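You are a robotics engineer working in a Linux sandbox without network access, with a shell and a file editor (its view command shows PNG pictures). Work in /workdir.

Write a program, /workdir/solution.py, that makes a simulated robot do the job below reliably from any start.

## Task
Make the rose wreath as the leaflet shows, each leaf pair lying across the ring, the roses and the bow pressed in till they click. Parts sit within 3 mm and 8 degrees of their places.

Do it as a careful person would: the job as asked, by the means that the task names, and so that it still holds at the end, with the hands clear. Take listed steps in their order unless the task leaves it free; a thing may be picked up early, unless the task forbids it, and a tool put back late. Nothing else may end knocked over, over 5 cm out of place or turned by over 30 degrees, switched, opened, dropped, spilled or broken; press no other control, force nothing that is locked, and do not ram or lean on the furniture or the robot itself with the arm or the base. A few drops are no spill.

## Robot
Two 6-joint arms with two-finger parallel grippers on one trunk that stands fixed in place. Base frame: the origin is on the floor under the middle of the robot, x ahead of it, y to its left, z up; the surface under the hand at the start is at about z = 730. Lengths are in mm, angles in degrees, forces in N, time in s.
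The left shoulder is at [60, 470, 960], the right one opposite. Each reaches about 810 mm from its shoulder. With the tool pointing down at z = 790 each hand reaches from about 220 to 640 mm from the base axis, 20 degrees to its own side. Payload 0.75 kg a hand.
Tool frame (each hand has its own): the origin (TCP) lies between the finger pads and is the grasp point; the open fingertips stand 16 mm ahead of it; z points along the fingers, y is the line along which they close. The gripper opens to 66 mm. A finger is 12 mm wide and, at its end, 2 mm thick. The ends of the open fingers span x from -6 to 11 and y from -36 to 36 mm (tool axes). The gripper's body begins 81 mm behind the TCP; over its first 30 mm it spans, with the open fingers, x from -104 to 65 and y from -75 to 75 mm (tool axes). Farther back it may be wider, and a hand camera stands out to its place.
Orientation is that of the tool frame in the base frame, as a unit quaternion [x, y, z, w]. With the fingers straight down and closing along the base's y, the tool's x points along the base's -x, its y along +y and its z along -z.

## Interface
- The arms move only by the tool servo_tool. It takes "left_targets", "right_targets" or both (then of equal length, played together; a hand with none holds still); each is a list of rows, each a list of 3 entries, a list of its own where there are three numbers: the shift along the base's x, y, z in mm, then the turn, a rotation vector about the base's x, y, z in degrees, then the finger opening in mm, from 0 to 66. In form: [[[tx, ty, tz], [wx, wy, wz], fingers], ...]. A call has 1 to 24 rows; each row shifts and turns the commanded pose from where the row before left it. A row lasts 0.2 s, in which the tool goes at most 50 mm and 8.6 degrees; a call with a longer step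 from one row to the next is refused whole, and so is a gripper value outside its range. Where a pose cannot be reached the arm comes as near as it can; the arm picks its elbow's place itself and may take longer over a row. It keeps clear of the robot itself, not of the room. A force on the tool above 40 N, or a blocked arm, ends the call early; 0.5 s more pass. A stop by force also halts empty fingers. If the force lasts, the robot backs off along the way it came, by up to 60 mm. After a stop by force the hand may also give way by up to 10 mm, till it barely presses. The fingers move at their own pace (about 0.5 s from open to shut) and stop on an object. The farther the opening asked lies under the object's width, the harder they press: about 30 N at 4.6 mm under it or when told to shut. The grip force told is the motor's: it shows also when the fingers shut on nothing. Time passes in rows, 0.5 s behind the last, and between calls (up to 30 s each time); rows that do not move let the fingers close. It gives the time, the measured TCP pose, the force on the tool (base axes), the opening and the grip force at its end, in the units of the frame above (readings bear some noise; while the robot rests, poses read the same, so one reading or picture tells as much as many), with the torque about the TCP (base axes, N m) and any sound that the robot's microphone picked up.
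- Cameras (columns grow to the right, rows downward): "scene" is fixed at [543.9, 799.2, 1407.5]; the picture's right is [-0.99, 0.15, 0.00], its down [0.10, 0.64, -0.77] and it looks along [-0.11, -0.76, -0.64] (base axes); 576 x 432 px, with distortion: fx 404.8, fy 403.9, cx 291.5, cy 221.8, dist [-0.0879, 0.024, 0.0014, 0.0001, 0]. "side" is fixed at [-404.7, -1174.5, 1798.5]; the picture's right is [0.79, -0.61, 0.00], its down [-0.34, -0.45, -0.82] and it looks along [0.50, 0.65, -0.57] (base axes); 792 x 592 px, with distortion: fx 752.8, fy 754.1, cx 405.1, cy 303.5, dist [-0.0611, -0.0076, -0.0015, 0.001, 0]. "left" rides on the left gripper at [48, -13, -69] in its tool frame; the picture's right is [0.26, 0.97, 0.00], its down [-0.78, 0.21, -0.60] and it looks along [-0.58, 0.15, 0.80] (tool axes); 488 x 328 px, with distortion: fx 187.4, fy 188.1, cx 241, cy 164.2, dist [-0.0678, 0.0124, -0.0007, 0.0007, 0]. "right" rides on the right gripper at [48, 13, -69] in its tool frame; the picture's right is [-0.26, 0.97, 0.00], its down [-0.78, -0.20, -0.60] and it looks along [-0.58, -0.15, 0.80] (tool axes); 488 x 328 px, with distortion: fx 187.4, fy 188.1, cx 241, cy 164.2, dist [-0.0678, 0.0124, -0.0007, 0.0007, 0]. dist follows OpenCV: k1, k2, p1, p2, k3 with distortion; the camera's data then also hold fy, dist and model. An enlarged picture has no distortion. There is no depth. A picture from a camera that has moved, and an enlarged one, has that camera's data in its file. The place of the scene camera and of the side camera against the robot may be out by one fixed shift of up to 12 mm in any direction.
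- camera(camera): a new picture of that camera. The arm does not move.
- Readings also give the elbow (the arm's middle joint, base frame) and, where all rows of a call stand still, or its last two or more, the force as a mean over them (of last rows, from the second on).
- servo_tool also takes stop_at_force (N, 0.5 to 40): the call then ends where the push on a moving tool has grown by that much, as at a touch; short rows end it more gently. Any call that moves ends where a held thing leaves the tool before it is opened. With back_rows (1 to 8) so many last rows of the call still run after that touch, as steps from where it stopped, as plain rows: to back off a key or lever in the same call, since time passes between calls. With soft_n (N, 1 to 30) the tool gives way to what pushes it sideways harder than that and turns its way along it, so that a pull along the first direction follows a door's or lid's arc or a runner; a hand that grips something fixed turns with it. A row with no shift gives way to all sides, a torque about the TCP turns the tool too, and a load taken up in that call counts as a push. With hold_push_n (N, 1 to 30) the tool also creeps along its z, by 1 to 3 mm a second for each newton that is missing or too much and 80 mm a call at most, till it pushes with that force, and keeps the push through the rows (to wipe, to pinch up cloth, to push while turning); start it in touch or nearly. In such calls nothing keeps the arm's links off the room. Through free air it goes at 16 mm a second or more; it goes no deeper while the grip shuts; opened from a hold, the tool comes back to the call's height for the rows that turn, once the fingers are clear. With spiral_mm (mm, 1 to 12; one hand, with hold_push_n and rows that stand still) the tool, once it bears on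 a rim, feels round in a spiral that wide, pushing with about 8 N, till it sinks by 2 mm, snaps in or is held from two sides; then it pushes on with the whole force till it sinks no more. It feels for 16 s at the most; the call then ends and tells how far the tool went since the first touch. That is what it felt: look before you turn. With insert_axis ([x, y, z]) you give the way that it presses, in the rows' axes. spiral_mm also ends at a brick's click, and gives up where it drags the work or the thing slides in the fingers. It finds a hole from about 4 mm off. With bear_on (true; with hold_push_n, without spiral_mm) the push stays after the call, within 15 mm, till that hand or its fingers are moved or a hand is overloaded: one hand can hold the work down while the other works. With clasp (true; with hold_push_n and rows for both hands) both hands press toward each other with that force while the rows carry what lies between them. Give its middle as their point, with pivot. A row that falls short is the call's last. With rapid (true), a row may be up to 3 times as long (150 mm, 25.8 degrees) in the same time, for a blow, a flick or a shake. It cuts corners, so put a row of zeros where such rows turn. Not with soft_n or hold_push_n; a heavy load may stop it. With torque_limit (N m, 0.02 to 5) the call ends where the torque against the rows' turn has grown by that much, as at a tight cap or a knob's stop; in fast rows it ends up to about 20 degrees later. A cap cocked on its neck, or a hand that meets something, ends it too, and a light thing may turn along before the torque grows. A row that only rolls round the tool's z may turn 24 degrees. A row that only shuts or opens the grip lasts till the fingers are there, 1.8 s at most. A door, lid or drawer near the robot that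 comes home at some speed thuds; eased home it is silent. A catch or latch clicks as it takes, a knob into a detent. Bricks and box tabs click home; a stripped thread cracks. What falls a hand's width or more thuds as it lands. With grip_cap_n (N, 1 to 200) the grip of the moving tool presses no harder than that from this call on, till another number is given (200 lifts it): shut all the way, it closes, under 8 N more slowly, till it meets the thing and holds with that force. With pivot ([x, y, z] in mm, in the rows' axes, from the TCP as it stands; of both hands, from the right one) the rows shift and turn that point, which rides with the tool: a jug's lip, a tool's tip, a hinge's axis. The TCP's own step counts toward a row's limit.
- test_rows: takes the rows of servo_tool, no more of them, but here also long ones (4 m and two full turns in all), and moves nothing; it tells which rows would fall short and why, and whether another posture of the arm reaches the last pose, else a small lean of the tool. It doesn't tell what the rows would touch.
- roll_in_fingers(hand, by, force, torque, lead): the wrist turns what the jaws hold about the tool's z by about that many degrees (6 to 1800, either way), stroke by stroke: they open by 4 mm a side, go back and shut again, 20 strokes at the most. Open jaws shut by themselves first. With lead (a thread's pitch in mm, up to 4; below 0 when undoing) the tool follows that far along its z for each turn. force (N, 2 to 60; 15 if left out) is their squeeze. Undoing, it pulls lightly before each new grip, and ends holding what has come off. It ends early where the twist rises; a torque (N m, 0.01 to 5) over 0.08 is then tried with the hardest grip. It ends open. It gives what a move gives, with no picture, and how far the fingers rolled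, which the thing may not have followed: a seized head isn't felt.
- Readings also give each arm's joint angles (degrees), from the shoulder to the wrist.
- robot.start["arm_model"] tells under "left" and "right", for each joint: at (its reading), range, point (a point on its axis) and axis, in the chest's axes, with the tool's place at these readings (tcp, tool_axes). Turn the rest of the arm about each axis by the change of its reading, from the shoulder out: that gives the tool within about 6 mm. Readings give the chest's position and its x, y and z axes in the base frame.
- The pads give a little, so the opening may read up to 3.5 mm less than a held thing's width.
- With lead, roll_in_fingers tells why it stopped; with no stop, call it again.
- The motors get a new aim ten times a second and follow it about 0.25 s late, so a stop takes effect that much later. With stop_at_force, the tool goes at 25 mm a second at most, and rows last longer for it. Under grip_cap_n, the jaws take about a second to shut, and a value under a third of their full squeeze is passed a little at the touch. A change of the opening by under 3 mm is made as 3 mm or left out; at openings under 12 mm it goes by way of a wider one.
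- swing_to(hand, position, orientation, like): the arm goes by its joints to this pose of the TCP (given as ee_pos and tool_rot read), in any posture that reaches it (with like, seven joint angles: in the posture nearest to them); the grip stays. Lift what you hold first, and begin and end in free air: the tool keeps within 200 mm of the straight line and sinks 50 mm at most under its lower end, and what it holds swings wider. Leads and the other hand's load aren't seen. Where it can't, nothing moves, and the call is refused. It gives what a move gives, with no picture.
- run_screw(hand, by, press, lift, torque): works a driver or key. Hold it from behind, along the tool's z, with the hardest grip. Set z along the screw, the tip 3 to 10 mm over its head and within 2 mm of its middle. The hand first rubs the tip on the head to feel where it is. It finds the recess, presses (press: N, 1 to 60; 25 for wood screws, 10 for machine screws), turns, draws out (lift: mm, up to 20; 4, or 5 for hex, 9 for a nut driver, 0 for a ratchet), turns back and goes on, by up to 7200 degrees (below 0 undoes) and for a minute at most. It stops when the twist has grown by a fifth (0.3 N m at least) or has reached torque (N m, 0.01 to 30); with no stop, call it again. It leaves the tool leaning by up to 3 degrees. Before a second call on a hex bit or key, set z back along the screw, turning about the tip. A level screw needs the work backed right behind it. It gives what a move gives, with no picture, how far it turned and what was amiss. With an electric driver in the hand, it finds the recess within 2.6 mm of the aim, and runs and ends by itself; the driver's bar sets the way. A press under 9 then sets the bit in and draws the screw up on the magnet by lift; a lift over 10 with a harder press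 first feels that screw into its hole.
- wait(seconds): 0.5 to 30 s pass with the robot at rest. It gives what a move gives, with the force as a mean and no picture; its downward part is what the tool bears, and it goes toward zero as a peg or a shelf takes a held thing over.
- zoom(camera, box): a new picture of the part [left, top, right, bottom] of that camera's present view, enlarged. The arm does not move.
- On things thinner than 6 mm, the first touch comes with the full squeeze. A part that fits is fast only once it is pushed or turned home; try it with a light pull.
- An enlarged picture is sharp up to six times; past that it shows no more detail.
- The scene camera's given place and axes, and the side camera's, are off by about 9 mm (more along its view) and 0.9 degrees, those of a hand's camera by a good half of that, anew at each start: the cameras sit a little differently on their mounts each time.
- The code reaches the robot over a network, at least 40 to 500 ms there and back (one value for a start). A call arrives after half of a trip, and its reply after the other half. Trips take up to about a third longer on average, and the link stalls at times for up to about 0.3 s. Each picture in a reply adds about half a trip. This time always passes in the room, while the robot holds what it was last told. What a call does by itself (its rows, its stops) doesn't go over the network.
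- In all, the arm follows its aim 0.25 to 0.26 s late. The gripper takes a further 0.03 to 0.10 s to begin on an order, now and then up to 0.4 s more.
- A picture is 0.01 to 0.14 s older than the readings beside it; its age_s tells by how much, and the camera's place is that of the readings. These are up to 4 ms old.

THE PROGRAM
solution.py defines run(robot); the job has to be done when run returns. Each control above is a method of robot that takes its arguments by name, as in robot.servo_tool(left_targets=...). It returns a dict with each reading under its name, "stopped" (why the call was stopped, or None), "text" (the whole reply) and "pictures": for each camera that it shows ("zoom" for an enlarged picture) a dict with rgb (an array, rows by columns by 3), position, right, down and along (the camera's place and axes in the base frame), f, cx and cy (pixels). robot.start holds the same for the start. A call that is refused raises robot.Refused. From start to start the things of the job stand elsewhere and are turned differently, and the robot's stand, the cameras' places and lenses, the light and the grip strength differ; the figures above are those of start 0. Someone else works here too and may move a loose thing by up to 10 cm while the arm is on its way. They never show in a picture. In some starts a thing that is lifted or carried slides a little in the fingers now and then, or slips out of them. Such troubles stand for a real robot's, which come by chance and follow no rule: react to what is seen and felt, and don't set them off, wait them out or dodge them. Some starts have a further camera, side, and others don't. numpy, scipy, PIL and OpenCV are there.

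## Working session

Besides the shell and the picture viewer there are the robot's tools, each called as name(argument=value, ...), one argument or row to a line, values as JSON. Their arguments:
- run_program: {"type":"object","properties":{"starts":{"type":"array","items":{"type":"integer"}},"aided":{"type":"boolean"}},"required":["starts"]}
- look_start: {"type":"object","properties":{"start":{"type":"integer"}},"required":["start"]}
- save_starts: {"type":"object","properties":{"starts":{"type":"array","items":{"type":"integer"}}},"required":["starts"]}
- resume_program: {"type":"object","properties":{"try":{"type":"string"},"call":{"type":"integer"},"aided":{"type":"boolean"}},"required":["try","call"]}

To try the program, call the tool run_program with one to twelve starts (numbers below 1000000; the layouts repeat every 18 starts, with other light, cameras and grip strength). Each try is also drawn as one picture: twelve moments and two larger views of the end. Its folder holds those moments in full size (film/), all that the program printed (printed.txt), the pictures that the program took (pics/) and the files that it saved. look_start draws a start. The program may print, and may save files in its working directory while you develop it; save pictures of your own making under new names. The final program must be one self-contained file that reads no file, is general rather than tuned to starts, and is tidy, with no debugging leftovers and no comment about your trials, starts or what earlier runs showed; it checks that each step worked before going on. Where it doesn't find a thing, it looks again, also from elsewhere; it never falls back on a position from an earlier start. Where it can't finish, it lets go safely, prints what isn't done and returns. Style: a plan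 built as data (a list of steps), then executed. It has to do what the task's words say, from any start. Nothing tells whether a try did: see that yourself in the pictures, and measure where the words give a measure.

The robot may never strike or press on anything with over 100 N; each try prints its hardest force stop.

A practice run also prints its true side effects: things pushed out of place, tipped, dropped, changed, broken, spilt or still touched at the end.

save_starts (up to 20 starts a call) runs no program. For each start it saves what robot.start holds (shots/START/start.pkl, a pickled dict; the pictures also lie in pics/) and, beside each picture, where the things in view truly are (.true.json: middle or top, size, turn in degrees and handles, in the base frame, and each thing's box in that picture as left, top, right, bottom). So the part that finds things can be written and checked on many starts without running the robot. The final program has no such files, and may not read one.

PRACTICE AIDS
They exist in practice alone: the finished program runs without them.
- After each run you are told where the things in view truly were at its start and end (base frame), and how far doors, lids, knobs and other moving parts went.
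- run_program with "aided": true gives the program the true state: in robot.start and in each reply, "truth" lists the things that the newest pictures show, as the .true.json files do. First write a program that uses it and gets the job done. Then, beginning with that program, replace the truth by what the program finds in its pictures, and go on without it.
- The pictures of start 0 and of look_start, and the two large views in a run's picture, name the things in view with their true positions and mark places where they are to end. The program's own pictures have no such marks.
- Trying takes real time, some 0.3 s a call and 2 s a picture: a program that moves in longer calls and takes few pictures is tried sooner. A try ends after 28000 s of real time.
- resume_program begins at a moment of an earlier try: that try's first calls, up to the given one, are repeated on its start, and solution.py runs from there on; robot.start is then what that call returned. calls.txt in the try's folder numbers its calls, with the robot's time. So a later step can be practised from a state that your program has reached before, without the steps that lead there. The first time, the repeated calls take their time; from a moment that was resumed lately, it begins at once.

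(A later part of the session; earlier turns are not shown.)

```bash
cd /workdir; cat src/10_geometry.py src/15_kit.py src/20_silhouette.py src/25_parts.py
```

```text
"""Makes the rose wreath of the leaflet: leaf pairs, pink roses, red roses and the bow, in that order.

The ring is the frame of the job. Both arms are first calibrated against its eyelets. Each loose part is then found
by its colour, measured by fitting its outline in two pictures, and taken; one that lies badly is put down and taken
anew. Its stem is fed into the hole while the other hand's camera watches, then it is turned true and pressed home.
The wreath is looked over after the leaves and at the end. build_plan lists the steps, and run carries them out.
"""
from collections import Counter
from dataclasses import dataclass
from functools import lru_cache

import cv2
import numpy as np
from scipy.interpolate import CubicSpline
from scipy.optimize import least_squares
from scipy.spatial import cKDTree
from scipy.spatial.transform import Rotation


# ---------------------------------------------------------------- geometry

UP = np.array([0.0, 0.0, 1.0])
POINTING_DOWN = np.diag([-1.0, 1.0, -1.0])


def turn(vector):
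    """Rotation matrix of a rotation vector in degrees."""
    return Rotation.from_rotvec(vector, degrees=True).as_matrix()


def turn_of(matrix):
    return Rotation.from_matrix(matrix).as_rotvec(degrees=True)


def about_z(degrees):
    c, s = np.cos(np.radians(degrees)), np.sin(np.radians(degrees))
    return np.array([[c, -s, 0], [s, c, 0], [0, 0, 1]])


def about_y(degrees):
    c, s = np.cos(np.radians(degrees)), np.sin(np.radians(degrees))
    return np.array([[c, 0, s], [0, 1, 0], [-s, 0, c]])


def wrap(degrees, period=360):
    return (degrees + period / 2) % period - period / 2


def heading(vector):
    return np.degrees(np.arctan2(vector[1], vector[0]))


def angle_between(a, b):
    return np.degrees(np.arctan2(np.linalg.norm(np.cross(a, b)), np.dot(a, b)))


def circle(count, start=0.0):
    angles = np.radians(start + np.arange(count) * 360 / count)
    return np.c_[np.cos(angles), np.sin(angles), np.zeros(count)]


def grid(*ticks):
    """All points with these coordinates, as a list."""
    return np.stack(np.meshgrid(*ticks, indexing="ij"), -1).reshape(-1, len(ticks)).astype(float)


def tool_axes(azimuth, tilt):
    """Tool pointing down, its camera looking along the azimuth, leaning that way by tilt."""
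    return about_z(azimuth) @ about_y(-tilt) @ POINTING_DOWN


class Pose:
    """A rigid placement: position p and rotation matrix R."""

    def __init__(self, p=(0, 0, 0), R=np.eye(3)):
        self.p, self.R = np.array(p, float), np.array(R, float)

    def __matmul__(self, other):
        return Pose(self.p + self.R @ other.p, self.R @ other.R)

    def inverse(self):
        return Pose(-self.R.T @ self.p, self.R.T)

    def place(self, points):
        return np.asarray(points) @ self.R.T + self.p

    def local(self, points):
        return (np.asarray(points) - self.p) @ self.R

    def shifted(self, shift):
        return Pose(self.p + shift, self.R)

    def nudged(self, step, pivot=(0, 0, 0)):
        """Shifted by step[:3] and turned by step[3:] about a point of its own."""
        R = turn(step[3:6]) @ self.R
        return Pose(self.p + step[:3] + (self.R - R) @ pivot, R)

    def backed(self, distance):
        return self.shifted(-distance * self.axis)

    @property
    def axis(self):
        return self.R[:, 2]

    @property
    def tilt(self):
        return angle_between(self.axis, UP)


# ---------------------------------------------------------------- the kit

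FINGER, KNUCKLE, BLADE, BUD, PINK, RED, GOLD, STEM, FOAM, BRASS = range(1, 11)
TABLE_TOP, BOARD_TOP, RING_TOP = 730.0, 736.0, 752.0
HOLE_COUNT, HOLE_CIRCLE, RING_RADII, EYELET_RADIUS = 14, 100.0, (82.0, 118.0), 6.3
HOLES = HOLE_CIRCLE * circle(HOLE_COUNT)
BOARD_COLOUR = np.array([1.0, 1.0, 1.14])


def ramp(value, low, high):
    return np.clip((value - low) / (high - low), 0, 1)


def colour_score(rgb, label):
    """How much each white-balanced pixel looks like the material, from 0 to 1."""
    r, g, b = np.moveaxis(rgb, -1, 0)
    total = r + g + b + 12
    redness, yellowness = (r - g) / total, (g - b) / total
    greenness = yellowness - redness
    if label == FINGER:
        return -1.2 * np.log(total)
    if label == FOAM:
        return ramp(greenness, 0.03, 0.15)
    if label == BRASS:
        return ramp(redness, -0.06, 0.08)
    if label == RED:
        return ramp(redness, 0.17, 0.42) * ramp(yellowness, 0.12, 0.05)
    if label == PINK:
        return ramp(redness, 0.02, 0.08) * ramp(yellowness, 0.03, -0.02) * ramp(redness, 0.42, 0.32)
    if label == GOLD:
        return ramp(yellowness - 0.35 * redness, 0.075, 0.145) * ramp(redness, -0.03, 0.01)
    if label == BLADE:
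        return ramp(greenness, 0.24, 0.4) * ramp(redness, -0.06, -0.12)
    if label == STEM:
        return ramp(greenness, 0.05, 0.2) * ramp(total, 330, 220)
    return ramp(greenness, 0.05, 0.12) * ramp(redness, -0.15, -0.08) * ramp(redness, 0.04, 0.01) * ramp(total, 130, 330)


# ---------------------------------------------------------------- silhouette fitting

class Mesh:
    """Quads made from patches (grid of points, closed round, label)."""

    def __init__(self, *patches):
        vertices, faces, labels, count = [], [], [], 0
        for points, closed, label in patches:
            rows, columns = points.shape[:2]
            i, j = np.mgrid[:rows - 1, :columns if closed else columns - 1]
            k = (j + 1) % columns
            quads = np.stack([i * columns + j, i * columns + k, (i + 1) * columns + k, (i + 1) * columns + j], -1)
            vertices.append(points.reshape(-1, 3))
            faces.append(quads.reshape(-1, 4) + count)
            labels.append(np.full(i.size, label))
            count += rows * columns
        self.vertices, self.faces, self.labels = map(np.concatenate, (vertices, faces, labels))
        u, v = grid(*[np.linspace(0, 1, 4)] * 2).T
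        blend = np.c_[(1 - u) * (1 - v), u * (1 - v), u * v, (1 - u) * v]
        self.surface = (blend @ self.vertices[self.faces]).reshape(-1, 3)


def draw(view, points, faces):
    """For each pixel the number (from 1) of the nearest face, and each face's depth."""
    corners = np.clip(np.round(view.pixels(points) * 16), -1e6, 1e6).astype(np.int32)[faces]
    depths = points[faces, 2]
    depth, ahead = depths.mean(1), depths.min(1) > 3
    numbers = np.zeros(view.rgb.shape[:2], np.uint16)
    for i in np.argsort(-depth):
        if ahead[i]:
            cv2.fillConvexPoly(numbers, corners[i], int(i) + 1, 8, 4)
    return numbers, depth


def outline(view, points, mesh, labels):
    """Per label: pixels on the mesh's visible outline, their outward normals and their faces."""
    numbers, depth = draw(view, points, mesh.faces)
    label_at, depth = np.r_[0, mesh.labels][numbers], np.r_[np.inf, depth]
    height, width = numbers.shape
    for label in labels:
        curves, _ = cv2.findContours((label_at == label).astype(np.uint8), cv2.RETR_LIST, cv2.CHAIN_APPROX_NONE)
        curves = [curve[:, 0] for curve in curves if len(curve) > 12]
        if not curves:
            continue
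        at = np.concatenate([c[::3] for c in curves])
        smooth = np.concatenate([(c + np.roll(c, 1, 0) + np.roll(c, -1, 0))[::3] / 3 for c in curves])
        tangent = np.concatenate([(np.roll(c, -3, 0) - np.roll(c, 3, 0))[::3] for c in curves])
        length = np.linalg.norm(tangent, axis=1)
        keep = (length > 3.5) & (at.min(1) > 3) & (at[:, 0] < width - 4) & (at[:, 1] < height - 4)
        at, smooth = at[keep], smooth[keep]
        normal = tangent[keep, ::-1] * [-1, 1] / length[keep, None]
        inside, outside = tuple(at.T[::-1]), tuple(np.round(at + 2.5 * normal).astype(int).T[::-1])
        keep = (depth[numbers[outside]] > depth[numbers[inside]] - 1) & (label_at[outside] != label)
        if label != FINGER:
            keep &= ~view.hidden[inside]
        if keep.any():
            yield label, smooth[keep], normal[keep], numbers[inside][keep].astype(int) - 1


def find_edges(view, label, at, normal, reach):
    """How far along each normal the material ends, and how clearly."""
    steps = np.arange(-reach - 5, reach + 6, dtype=np.float32)
    line = (at[:, None] + steps[None, :, None] * normal[:, None]).astype(np.float32)

    def drops(image, kernel):
        profile = cv2.remap(image, line, None, cv2.INTER_LINEAR, borderMode=cv2.BORDER_REPLICATE)
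        return np.lib.stride_tricks.sliding_window_view(profile, 7, axis=1) @ kernel

    drop = drops(view.score(label), np.array([2, 3, 4, 0, -4, -3, -2]) / 9)
    change = np.linalg.norm(drops(view.balanced, np.array([0, 1, 2, 0, -2, -1, 0]) / 3), axis=-1)
    steps, rows = steps[3:-3], np.arange(len(at))
    rough = np.argmax(drop * np.exp(-0.5 * (steps / reach) ** 2), 1)
    best = np.clip(np.argmax(change * np.exp(-0.5 * ((steps - steps[rough, None]) / 2) ** 2), 1), 1, len(steps) - 2)
    before, peak, after = change[rows, best - 1], change[rows, best], change[rows, best + 1]
    fine = np.clip((before - after) / 2 / np.minimum(before - 2 * peak + after, -1e-6), -1, 1)
    return steps[best] + fine, drop[rows, rough]


def fit_outline(views, mesh, labels, place, spread, reaches):
    """Finds the parameters x for which place(x, view), the mesh in camera axes, lies on the pictures' edges.

    spread is how far from zero each may be expected. Gives x and the share of the outline found.
    """
    spread = np.asarray(spread, float)
    x = np.zeros(len(spread))
    for reach in reaches:
        slopes, gaps, weights = [], [], []
        for view in views:
            points = place(x, view)
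            motion = np.stack([place(x + step, view) - points for step in 0.01 * np.eye(len(x))], -1) / 0.01
            for label, at, normal, face in outline(view, points, mesh, labels):
                gap, drop = find_edges(view, label, at, normal, reach)
                corners = mesh.faces[face]
                sideways = np.c_[normal, -(normal * (at - view.centre)).sum(1) / view.f]
                sideways *= view.f / points[corners, 2].mean(1)[:, None]
                slopes.append(np.einsum("ni,nik->nk", sideways, motion[corners].mean(1)))
                gaps.append(gap)
                weights.append(np.clip(drop / 0.2 - 1, 0, 1))
        if not slopes:
            return x, 0.0
        slope, gap, weight = map(np.concatenate, (slopes, gaps, weights))
        step, scale = np.zeros(len(x)), max(reach / 4, 1.0)
        for slack in (2, 2, 1, 1, 1, 1):
            trust = weight / (1 + ((gap - slope @ step) / (scale * slack)) ** 2) / (4 * scale ** 2)
            stiffness = slope.T @ (slope * trust[:, None]) + np.diag(spread ** -2)
            step = np.linalg.solve(stiffness, slope.T @ (trust * gap) - x / spread ** 2)
        x += step
    found = weight / (1 + ((gap - slope @ step) / 2) ** 4)
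    return x, float(found.sum() / (len(found) + 10))


# ---------------------------------------------------------------- the parts' shapes
# A part's origin is the tip of its stem, z runs up the stem, x along the blades or the bow's loops.

def lathe(profile, label, count=20):
    profile = np.array(profile, float)
    return circle(count) * profile[:, 0, None, None] + profile[:, 1, None, None] * UP, True, label


def stem_patch():
    return lathe([(0, 0), (1.45, 0), (2.9, 2), (2.9, 5), (2.9, 8), (2.9, 11), (2.9, 13.3)], STEM, 12)


def leaf_mesh():
    t = np.linspace(0, 1, 15)
    half_width = CubicSpline(np.array([0, 1, 2, 4, 6, 8, 10, 12]) / 12, [4, 7.4, 9.6, 11.45, 10.9, 8.6, 4.95, 0])(t)
    y = half_width[:, None] * [-1, -0.5, 0, 0.5, 1, 1, 0.5, 0, -0.5, -1]
    midrib = CubicSpline([0, 0.5, 1], [15.4, 19.75, 20.6])(t)[:, None]
    z = midrib + 0.01 * y * y + 0.08 * np.abs(y) - np.repeat([0, 0.85], 5)
    blade = np.stack([4 + 36 * t[:, None] + 0 * y, y, z], -1)
    bud = [(2.9, 13.2), (6.5, 13.2), (6.5, 16), (6.55, 19), (6.55, 22), (6.55, 25), (6.55, 27), (6.05, 29), (5.3, 30.9),
           (3, 32.8), (0, 33)]
    return Mesh(stem_patch(), lathe(bud, BUD), (blade, True, BLADE), (blade * [-1, -1, 1], True, BLADE))


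def rose_mesh(label):
    def whorl(radius, height, notch, dip, foot, bulge, phase):
        off_middle = (wrap(np.arange(40) * 9.0, 72) / 36) ** 2
        t = np.linspace(0, 1, 5)[:, None] ** 0.7
        r = foot + (radius - notch * off_middle - foot) * (t + bulge * t * (1 - t))
        z = 17.6 + (height - dip * off_middle - 17.6) * t
        return circle(40, phase) * r[..., None] + z[..., None] * UP, True, label

    return Mesh(stem_patch(), lathe([(2.9, 13), (6, 13), (9.5, 13), (11.1, 17.6)], STEM),
                lathe([(0, 17.7), (6, 17.7), (13, 17.6)], label),
                whorl(22.7, 30.2, 2.4, 3.05, 13.05, 0.11, 0), whorl(18.8, 34.5, 1.25, 2.65, 9.05, 0.36, 33),
                lathe([(16, 35), (12, 37), (8.3, 38.9), (4, 38.9), (0, 38.9)], label))


def bow_mesh():
    square = circle(24) / ((np.abs(circle(24)) ** 8).sum(1) ** 0.125)[:, None]
    knot = np.array([square * [6.9 - inset, 8.7 - inset * (1.26 if inset > 3 else 1), 0] + z * UP for z, inset in (
        (13.6, 4), (13.6, 1.5), (14.05, 0.45), (15.1, 0), (19, 0), (24, 0), (29, 0), (33.4, 0), (34.45, 0.45),
        (34.9, 1.5), (34.9, 4), (34.9, 6.9))])
    t, across = np.linspace(0, np.pi, 23)[:, None], np.linspace(-1, 1, 5)
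    out = np.abs(np.sin(t))
    loop = np.stack([4 + 28.4 * out + 0 * across, across * (4.75 + 9.1 * out),
                     29.65 + 7.95 * np.cos(t) * (0.24 + out ** 1.23) + 0 * across], -1)
    t = np.linspace(0, 1, 10)[:, None] * [0.96, 1.0, 0.92, 0.99, 1.14]
    tail = np.stack([across * (3.7 + 2.75 * t), -37 * t, 26 - 8.7 * t], -1) @ about_z(25.1).T + [1.95, -6, 0]
    ribbons = [(patch * [side, 1, 1], False, GOLD) for patch in (loop, tail) for side in (1, -1)]
    return Mesh(stem_patch(), (knot, True, GOLD), *ribbons)


RING_MESH = Mesh(lathe([(79, -16), (79, 2), (121, 2), (121, -16)], FOAM, 48))
SETTING_PITCHES = (-35, -29, -22, -14, -6, 2, 10, 17, 24, 30, 35, 40, 44, 48)
TURNING_PITCHES = (-150, -135, -120, -105, -90, -70, -50, 55, 70, 90, 105, 120, 135, 150, 180)


@dataclass(eq=False)
class Pinch:
    """A way to hold a part between the fingertips."""

    width: float        # across the gripped faces
    opening: float      # of the fingers on their way in
    least: float        # opening under which they have lost the part
    force: float
    narrowest: float = 0.0  # opening down to which they must stay clear of blades, loops and tails
    heights: tuple = ()     # up the stem, the best first
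    spins: range = ()       # turns of the hand round the stem at which the grip is firm
    pitches: tuple = SETTING_PITCHES + TURNING_PITCHES
    rolls: tuple = (0,)     # sideways leans of the hand; closing on a stem, the fingers put them right
    cost: float = 0.0


@dataclass(eq=False)
class Kind:
    """A kind of part: its shape and colours, how it may lie, and how it is held and set."""

    name: str
    mesh: Mesh
    colours: tuple
    symmetry: int       # degrees round the stem after which it looks the same
    middle: np.ndarray
    rests: tuple        # tilt and heading of "up" in the part's frame, for each way it can lie
    stops: tuple        # the rests in which it may be put down on the way, each with its cost
    pinches: tuple
    room: float         # that it needs round it when it is put down
    handles: tuple      # points at which it may be snatched out of a tight place
    wings: tuple        # points at which it may be pushed round in its hole
    turns: tuple        # of its x from the ring's radius, at which it is to sit
    clicks: bool
    uprights: tuple = (UP,)  # it falls right way up if "up", mirrored to positive x, is within 90 degrees of these

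    @property
    def crown(self):
        """The middle of its top."""
        points = self.mesh.vertices
        return points[np.hypot(points[:, 0], points[:, 1]) < 4, 2].max() * UP

    def toppling_cost(self, up):
        """How unlikely it is to fall right way up from the attitude in which up, in its own frame, is this."""
        off = max(angle_between(np.r_[abs(up[0]), up[1:]], upright) for upright in self.uprights)
        return np.interp(off, (55, 75, 90, 100, 180), (0, 1.5, 6, 9, 10))


def rose_kind(name, label):
    return Kind(name, rose_mesh(label), (label,), 72, 28 * UP,
                rests=((0, 0), (55, 0), (55, 36), (115, 0), (166, 0)), stops=((55, 0, 0), (55, 36, 0), (0, 0, 5)),
                pinches=(Pinch(44, 62, 22, 10, 50, (27,), range(0, 360, 36)),), room=52,
                handles=((0, 0, 26), (0, 0, 33), (0, 0, 5)), wings=(), turns=tuple(range(0, 360, 8)), clicks=True)


BY_THE_STEM = Pinch(5.8, 20, 1.5, 22, 3, (6, 5, 4), range(0, 360, 30),
                    pitches=(-150, -135, -120, -90, 90, 120, 135, 150, 180), rolls=(0, -15, 15), cost=2)
LEAF = Kind("leaf pair", leaf_mesh(), (BLADE, BUD), 180, 21 * UP,
            rests=((0, 0), (47, 90), (65, 90), (95, 90), (123, 90), (160, 0)), stops=((0, 0, 0), (65, 90, 1)),
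            pinches=(Pinch(13, 29, 3.2, 22, 7, (24.5, 25.5, 26.5, 27.5, 28.5, 29.5), range(0, 360, 15)), BY_THE_STEM),
            room=54, handles=((0, 0, 24), (20, 0, 19.5), (-20, 0, 19.5)), wings=((27, 0, 20.5), (-27, 0, 20.5)),
            turns=(0, 180), clicks=False)
PINK_ROSE, RED_ROSE = rose_kind("pink rose", PINK), rose_kind("red rose", RED)
BOW = Kind("bow", bow_mesh(), (GOLD,), 360, 27 * UP,
           rests=((0, 0), (23, 90), (41, -7), (41, -173), (71, -90), (180, 0)), stops=((23, 90, 0), (0, 0, 1.5)),
           pinches=(Pinch(17.4, 36, 4.4, 22, 22, (31, 32, 33, 34, 16), range(0, 360, 180), rolls=(0, -10, 10, -20, 20)),
                    BY_THE_STEM),
           room=62, handles=((0, 0, 27), (22, 0, 29.6), (-22, 0, 29.6)), wings=((24, 0, 31), (-24, 0, 31)),
           turns=(90,), clicks=True, uprights=((0, -0.18, 1), (0.52, 0.85, 0.08)))
KINDS, ROSES = (LEAF, PINK_ROSE, RED_ROSE, BOW), (PINK_ROSE, RED_ROSE)


def leaning(tilt, bearing):
    """The rotation of a part that rests so."""
    return turn(np.cross(circle(1, bearing)[0], UP) * tilt)


def refine_pose(kind, pose, views, shift, swing, spin, reaches=(24, 16, 10, 6, 4, 3)):
    """Fits a part's pose to pictures. shift (mm), swing and spin (degrees) tell how far off the guess may be.

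    Gives the pose and the share of the outline found.
    """
    def moved(x):
        return pose.nudged(np.r_[x[:3], pose.R @ x[3:]], kind.middle)

    def place(x, view):
        return view.camera.local(moved(x).place(kind.mesh.vertices))

    spread = np.r_[np.broadcast_to(shift, 3), swing, swing, spin]
    x, found = fit_outline(views, kind.mesh, kind.colours + (STEM,), place, spread, reaches)
    return moved(x), found
```

```bash
cd /workdir; cat src/90_job.py
```

```text
# ---------------------------------------------------------------- the job

EASY_ROUTE, HARDEST_ROUTE, STOPOVER_COST, TOPPLING_COST = 4.5, 44.0, 3.0, 16.0
TURN_TOLERANCE, HEIGHT_TOLERANCE = 4.0, 2.2
ATTEMPTS = 12


class Workshop:
    """What is known of the table, and the steps of the job."""

    def __init__(self, robot):
        self.link = Link(robot)
        self.arms = [Arm(self.link, "right"), Arm(self.link, "left")]
        self.ring, self.hold = None, None
        self.sightings, self.misses, self.surveys, self.tried = [], [], 0, []
        self.seated, self.clicked, self.presses = {}, set(), Counter()

    def other(self, arm):
        return self.arms[1 - self.arms.index(arm)]

    def nearer(self, point):
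        return min(self.arms, key=lambda arm: np.linalg.norm(arm.shoulder - point))

    def arm_for(self, point):
        """The arm that is nearer to the point, with the other one out of its way."""
        arm = self.nearer(point)
        park(self.other(arm))
        return arm

    def seated_parts(self, but=None):
        return [(kind, self.ring @ pose) for hole, (kind, pose) in self.seated.items() if hole != but]

    def things(self, loose=True):
        return ([sighting.footprint for sighting in self.sightings if loose]
                + [pose.place(kind.mesh.vertices) for kind, pose in self.seated_parts()])

    def relief(self, loose=True):
        return bench_relief(self.ring, self.things(loose))

    def unclicked(self):
        return [hole for hole, (kind, _) in self.seated.items() if kind.clicks and hole not in self.clicked]

    # -------- getting ready

    def clear_hands(self):
        for arm in self.arms[::-1]:
            park(arm)

    def find_ring(self):
        self.ring = locate_ring(self.arms)

    def calibrate_arm(self, index, ring_doubt):
        self.ring = calibrate(self.arms[index], self.ring, ring_doubt)

    # -------- finding a part

    def survey(self):
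        views, aside = [], (0, -120, 60, -240)[self.surveys % 4]
        self.surveys += 1
        self.clear_hands()
        for arm in self.arms:
            arm.grip = WIDE_OPEN
            views += survey_views(arm, self.ring, aside)
            park(arm)
        self.sightings = spot_parts(views, self.ring, self.seated_parts())

    def forget(self, kind, pose):
        """Takes a part that has been measured out of the sightings."""
        shape = cKDTree(pose.place(kind.mesh.surface)[:, :2])
        for sighting in self.sightings:
            margin = 13 if sighting.kind is kind else 5
            sighting.footprint = sighting.footprint[shape.query(sighting.footprint[:, :2])[0] > margin]
        self.sightings = [sighting for sighting in self.sightings if sighting.share > 0.12]

    def missed(self, point):
        return sum(np.linalg.norm((miss - point)[:2]) < 25 for miss in self.misses)

    def measure(self, kind, point, seated, number=0):
        """The pose of a part near the point, other than these seated ones; None if none is made out."""
        views = two_views(self.arm_for(point), self.relief(), point, number)
        pose, found = recognise(kind, point, views, self.ring, seated)
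        return pose if found > 0.5 and has_own_colour(kind, pose, views) else None

    def measure_loose(self, kind, point, aim):
        number = self.missed(point)
        self.misses.append(point)
        pose = self.measure(kind, aim, self.seated_parts(), number)
        if pose is None:
            raise Setback(f"there is no {kind.name} where one was expected")
        self.misses.pop()
        self.forget(kind, pose)
        return pose

    def find_part(self, kind):
        """The pose of a loose part of this kind."""
        def doubt(sighting):
            odd = max(abs(np.log(sighting.share)) - (1.7 if kind is LEAF else 0.9), 0)
            return 2 * self.missed(sighting.point) + 2 * odd + np.linalg.norm(sighting.point - self.ring.p) / 300

        if not any(sighting.kind is kind and doubt(sighting) < 2.5 for sighting in self.sightings):
            self.survey()
        sighting = min((sighting for sighting in self.sightings if sighting.kind is kind), key=doubt, default=None)
        if sighting is None:
            raise Setback(f"no loose {kind.name} is to be seen")
        return self.measure_loose(kind, sighting.point, sighting.aim(self.missed(sighting.point)))

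    # -------- moving a part

    def toppling_spot(self, kind):
        return free_spot(self.arms, self.relief(), self.ring, kind.room + 12)

    def warily(self, picks):
        """The picks, each made dearer for every one like it that has been tried in vain."""
        for pick in picks:
            pick.cost += 1.5 * sum(tried.arm is pick.arm and np.sum(tried.grasp.open.R * pick.grasp.open.R) > 2.7
                                   for tried in self.tried)
        return cheapest_first(picks)

    def choose_route(self, kind, pose, holes, stops):
        """Straight to the farthest hole that is easy to reach; else the easiest way, with one more stop or without."""
        relief, shoulder, middle = self.relief(), self.nearer(pose.p).shoulder, pose.place(kind.middle)
        holes = sorted(holes, key=lambda hole: -np.linalg.norm(hole_mouth(self.ring, hole) - shoulder))
        goals = [seats(self.ring, kind, hole) for hole in holes]
        surroundings = self.relief(loose=self.missed(middle) < 2)
        picks = self.warily(ways_to_pick(self.arms, surroundings, pose, grasps(kind)))
        for places in goals:
            route = best_route(picks, relief, places, EASY_ROUTE)
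            if route:
                return route
        spot = free_spot(self.arms, relief, self.ring, kind.room)
        places = sum(goals, []) + stopovers(self.arms, relief, kind, spot, goals[0], STOPOVER_COST + 2 * stops)
        route = best_route(picks, relief, places, HARDEST_ROUTE)
        limit = (route.cost if route else HARDEST_ROUTE) - TOPPLING_COST
        if limit > 0:
            picks = cheapest_first(picks + self.warily(ways_to_snatch(self.arms, surroundings, kind, pose)))
            route = toppling_route(picks, relief, kind, self.toppling_spot(kind), limit) or route
        if route is None:
            self.misses.append(middle)
            raise Setback(f"neither hand can take the {kind.name} as it lies")
        return route

    def pick(self, route, kind, pose):
        arm = route.arm
        park(self.other(arm))
        self.hold = grip(route, kind, pose)
        part, hand = self.hold.pose.place(kind.mesh.vertices), arm.pose().place(hand_points(kind.pinches[0].width))
        shift = way_out(self.ring, bench_relief(self.ring), self.things(loose=False), part, hand)
        if shift.any():
            arm.move(arm.pose().shifted(shift + UP), pace=3, touching=True)
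        arm.move(arm.pose().shifted(22 * UP), pace=5)
        arm.move(arm.pose().shifted(35 * UP), pace=12)
        if not route.place.topples:
            self.hold.sight(guesses=[route.grasp.closed.inverse()])

    def carry(self, pose):
        """Brings the held part over the pose, clear of all that stands there."""
        hold = self.hold
        lowest = pose.place(hold.kind.mesh.vertices)[:, 2].min()
        hold.arm.travel(hold.tool_for(pose.shifted((PARTS_TOP + 8 - lowest) * UP)), pace=25)
        hold.sight()
        if angle_between(hold.pose.axis, pose.axis) > 18:
            raise Setback(f"the {hold.kind.name} has slid in the fingers")

    def post_observer(self, pose):
        """Puts the other hand where its camera sees the stem's tip of the held part at this pose."""
        observer, vertices = self.other(self.hold.arm), self.hold.kind.mesh.vertices
        part = pose.place(vertices[vertices[:, 2] > STEM_LENGTH])
        observer.grip = WIDE_OPEN
        tool = self.hold.tool_for(pose)
        observer.travel(lookout(observer, self.relief(), tool, part, pose.p + 2 * UP, self.things()))
        return observer

    def let_go(self):
        hold, self.hold = self.hold, None
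        hold.release()

    def topple(self, tool):
        """Brings the hand to this pose and lets the held part fall over."""
        arm = self.hold.arm
        arm.travel(tool.shifted(50 * UP), pace=25)
        arm.move(tool, pace=5, touching=True)
        self.let_go()

    def put_down(self, pose):
        self.carry(pose)
        if pose.tilt < 1:
            plumb(self.hold, self.post_observer(pose), pose)
        else:
            self.hold.bring(pose, 8, pace=6)
        self.hold.bring(pose, -1.5, pace=2, touching=True)
        self.let_go()

    def set_part(self, kind, holes, count):
        """Seats loose parts of this kind till so many of the holes are filled."""
        while sum(hole in self.seated for hole in holes) < count:
            free = [hole for hole in holes if hole not in self.seated]
            pose = self.find_part(kind)
            for stops in range(6):
                hole = next((hole for hole in free if self.stands_in(pose, hole)), None)
                if hole is not None:
                    self.take_over(kind, hole, pose)
                    break
                route = self.choose_route(kind, pose, free, stops)
                self.tried.append(route)
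                self.pick(route, kind, pose)
                if route.place.hole is not None:
                    self.seat(route.place.hole)
                    break
                if route.place.topples:
                    self.topple(route.place.pose @ route.grasp.closed)
                else:
                    self.put_down(route.place.pose)
                    self.tried.pop()
                spot = np.r_[route.place.pose.place(kind.middle)[:2], SIGHT_LEVEL - 5]
                pose = self.measure_loose(kind, spot, spot)
            else:
                raise Setback(f"the {kind.name} does not come to lie so that it can be set")
            self.tried.clear()

    def seat(self, hole):
        hold, arm, kind = self.hold, self.hold.arm, self.hold.kind
        _, place = best_place(arm, self.relief(), hold.pinch, hold.held.inverse(), seats(self.ring, kind, hole))
        if place is None:
            raise Setback(f"the {kind.name} sits too far askew in the fingers")
        heard, mouth = self.link.clicks, place.pose.shifted(STEM_LENGTH * UP)
        self.carry(mouth)
        mouth = feed_stem(hold, self.post_observer(mouth), mouth)
        askew = wrap(heading(mouth.R[:, 0]) - heading(hold.pose.R[:, 0]))
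        hold.twist(askew if kind not in ROSES and abs(askew) > 1.5 else 0, max(hold.pose.p[2] - (RING_TOP - 9.5), 0))
        pose = Pose(mouth.p - hold.offset - STEM_LENGTH * UP, about_z(heading(hold.pose.R[:, 0])))
        self.let_go()
        self.presses[hole] = 0
        self.clicked = self.clicked | {hole} if self.link.clicks > heard else self.clicked - {hole}
        self.finish(arm, kind, hole, pose)

    # -------- a part that is in its hole

    def stands_in(self, pose, hole):
        off = pose.p - hole_mouth(self.ring, hole)
        return pose.tilt < 15 and np.linalg.norm(off[:2]) < 11 and off[2] < -4

    def turn_error(self, kind, pose):
        """Degrees by which a part in its hole has to be turned."""
        errors = [wrap(heading(pose.p - self.ring.p) + spin - heading(pose.R[:, 0])) for spin in kind.turns]
        return 0.0 if kind in ROSES else min(errors, key=abs)

    def turn_true(self, kind, hole, pose):
        """Turns a part in its hole toward how it is to sit: by a blade or loop where there is room, else in a grip.

        Gives the arm and the part's new pose.
        """
        relief, degrees = self.relief(), np.clip(self.turn_error(kind, pose), -20, 20)
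        pushes = ways_to_pick(self.arms, relief, pose, straddles(kind, degrees))
        if pushes:
            route, method = pushes[0], push_round
        else:
            picks, turned = ways_to_pick(self.arms, relief, pose, grasps(kind)), Pose(pose.p, about_z(degrees) @ pose.R)
            route, method = best_route(picks, relief, [Place(turned, hole)], HARDEST_ROUTE), twist_round
        if route is None:
            raise Setback(f"neither hand gets at the {kind.name} in hole {hole}")
        park(self.other(route.arm))
        return route.arm, method(route, kind, pose, degrees)

    def take_over(self, kind, hole, pose):
        """Goes to a part that stands in its hole, and finishes it."""
        self.seated.pop(hole, None)
        arm = self.arm_for(pose.p)
        arm.grip = WIDE_OPEN
        arm.travel(pressing_pose(arm, self.relief(), pose.place(kind.crown))[0].backed(30))
        self.finish(arm, kind, hole, pose)

    def finish(self, arm, kind, hole, pose):
        """With the hand just above it: turns the part true, presses it home, and checks how it sits."""
        allowed = min(self.presses[hole] + 3, len(PRESS_LEADS))
        for _ in range(12):
            pose, found = refine_pose(kind, pose, [arm.look_at(pose.place(kind.middle), 115)], (3, 3, 2), 2, 6)
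            if found < 0.4 or not self.stands_in(pose, hole):
                raise Setback(f"the {kind.name} is not in hole {hole}")
            home = hole in self.clicked if kind.clicks else pose.p[2] < RING_TOP - STEM_LENGTH + HEIGHT_TOLERANCE
            if abs(self.turn_error(kind, pose)) > TURN_TOLERANCE:
                arm, pose = self.turn_true(kind, hole, pose)
            elif not home and self.presses[hole] < allowed:
                arm = self.arm_for(pose.p)
                self.presses[hole] += 1
                if press(arm, self.relief(), kind, pose, PRESS_LEADS[self.presses[hole] - 1]):
                    self.clicked.add(hole)
            else:
                seat = seats(self.ring, kind, hole)[0].pose
                self.seated[hole] = kind, self.ring.inverse() @ Pose(seat.p, about_z(heading(pose.R[:, 0])))
                return
        raise Setback(f"the {kind.name} in hole {hole} does not come to sit true")

    def look_over(self):
        """The pose of each seated part as it is now, None where it is not made out; the ring's pose follows them."""
        poses = {}
        for arm in self.arms:
            park(self.other(arm))
            arm.grip = WIDE_OPEN
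            arm.travel(vantage(arm, self.relief(), self.ring.place([0, 45 * arm.sign, 0]), 300, 0, 0))
            for hole, (kind, pose) in zip(self.seated, self.seated_parts()):
                if self.ring.local(pose.p)[1] * arm.sign > -arm.sign:
                    view = arm.look_at(pose.place(kind.middle), 115)
                    fits = [refine_pose(kind, pose @ Pose(R=about_z(spin)), [view], (3, 3, 1), 2, 8)
                            for spin in (0, 18, -18)]
                    pose, found = max(fits, key=lambda fit: fit[1])
                    poses[hole] = pose if found > 0.35 and self.stands_in(pose, hole) else None
        seen = {hole: pose.p for hole, pose in poses.items() if pose is not None}
        if len(seen) >= 4:
            self.ring, _ = fit_ring(self.ring, HOLES[list(seen)], list(seen.values()))
        return poses

    def check_wreath(self, groups):
        """Looks at all that is set so far, and mends what is turned, lost or not yet clicked in."""
        for _ in range(4):
            sound = True
            for hole, pose in self.look_over().items():
                kind, expected = self.seated[hole]
                if pose is None:
                    pose = self.measure(kind, (self.ring @ expected).place(kind.middle), self.seated_parts(but=hole))
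                if pose is None or not self.stands_in(pose, hole):
                    del self.seated[hole]
                    sound = False
                elif (abs(self.turn_error(kind, pose)) > TURN_TOLERANCE + 1
                      or hole in self.unclicked() and self.presses[hole] < len(PRESS_LEADS)):
                    self.take_over(kind, hole, pose)
                    sound = False
            for kind, holes in groups:
                sound &= all(hole in self.seated for hole in holes)
                self.set_part(kind, holes, len(holes))
            if sound:
                return
        raise Setback("the wreath does not stay as it is set")

    # -------- after a setback

    def free_hands(self):
        """Lays down what a hand still holds, and takes both hands clear."""
        hold = self.hold
        if hold is not None:
            park(self.other(hold.arm))
            relief, tool = self.relief(), hold.held.inverse()
            places = toppling_places(hold.kind, self.toppling_spot(hold.kind), tool)
            _, place = best_place(hold.arm, relief, hold.pinch, tool, places)
            if place is not None and hold.arm.opening > min(hold.pinch.least, 1.5):
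                self.topple(place.pose @ tool)
            else:
                self.let_go()
        self.clear_hands()

    def recover(self):
        self.free_hands()
        if self.surveys:
            self.ring = track_ring(self.nearer(self.ring.p), self.ring)
            self.survey()


# The leaflet's steps after the first, with the holes counted from the ring's hanging loop.
LEAFLET = ((LEAF, (0, 2, 4, 6, 8, 10, 12)), (PINK_ROSE, (1, 5, 9, 13)), (RED_ROSE, (3, 11)), (BOW, (7,)))


def build_plan():
    """The job as a list of steps: a name, a method of the workshop and its arguments."""
    plan = [("clear the view", Workshop.clear_hands, ()),
            ("find the ring", Workshop.find_ring, ()),
            ("calibrate the right arm", Workshop.calibrate_arm, (0, 4.0)),
            ("calibrate the left arm", Workshop.calibrate_arm, (1, 0.0))]
    for stage, (kind, holes) in enumerate(LEAFLET, 1):
        plan += [(f"set {kind.name} {count} of {len(holes)}", Workshop.set_part, (kind, holes, count))
                 for count in range(1, len(holes) + 1)]
        if kind in (LEAF, BOW):
            plan.append((f"check the wreath after the {kind.name}", Workshop.check_wreath, (LEAFLET[:stage],)))
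    return plan + [("take the hands clear", Workshop.clear_hands, ())]


def attempt(robot, action, *arguments):
    """Runs the action; tells whether it went through."""
    try:
        action(*arguments)
    except (Setback, robot.Refused, ValueError, IndexError, cv2.error) as trouble:
        print(f"  setback: {trouble}")
        return False
    return True


def run(robot):
    shop, plan = Workshop(robot), build_plan()
    for number, (name, action, arguments) in enumerate(plan):
        print(name)
        for _ in range(ATTEMPTS):
            if attempt(robot, action, shop, *arguments):
                break
            attempt(robot, shop.recover)
        else:
            attempt(robot, shop.free_hands)
            print("not done: " + "; ".join(step[0] for step in plan[number:]))
            return
    if shop.unclicked():
        print(f"not done: no click was heard from the parts in holes {shop.unclicked()}")
    else:
        print("the wreath is made")
```

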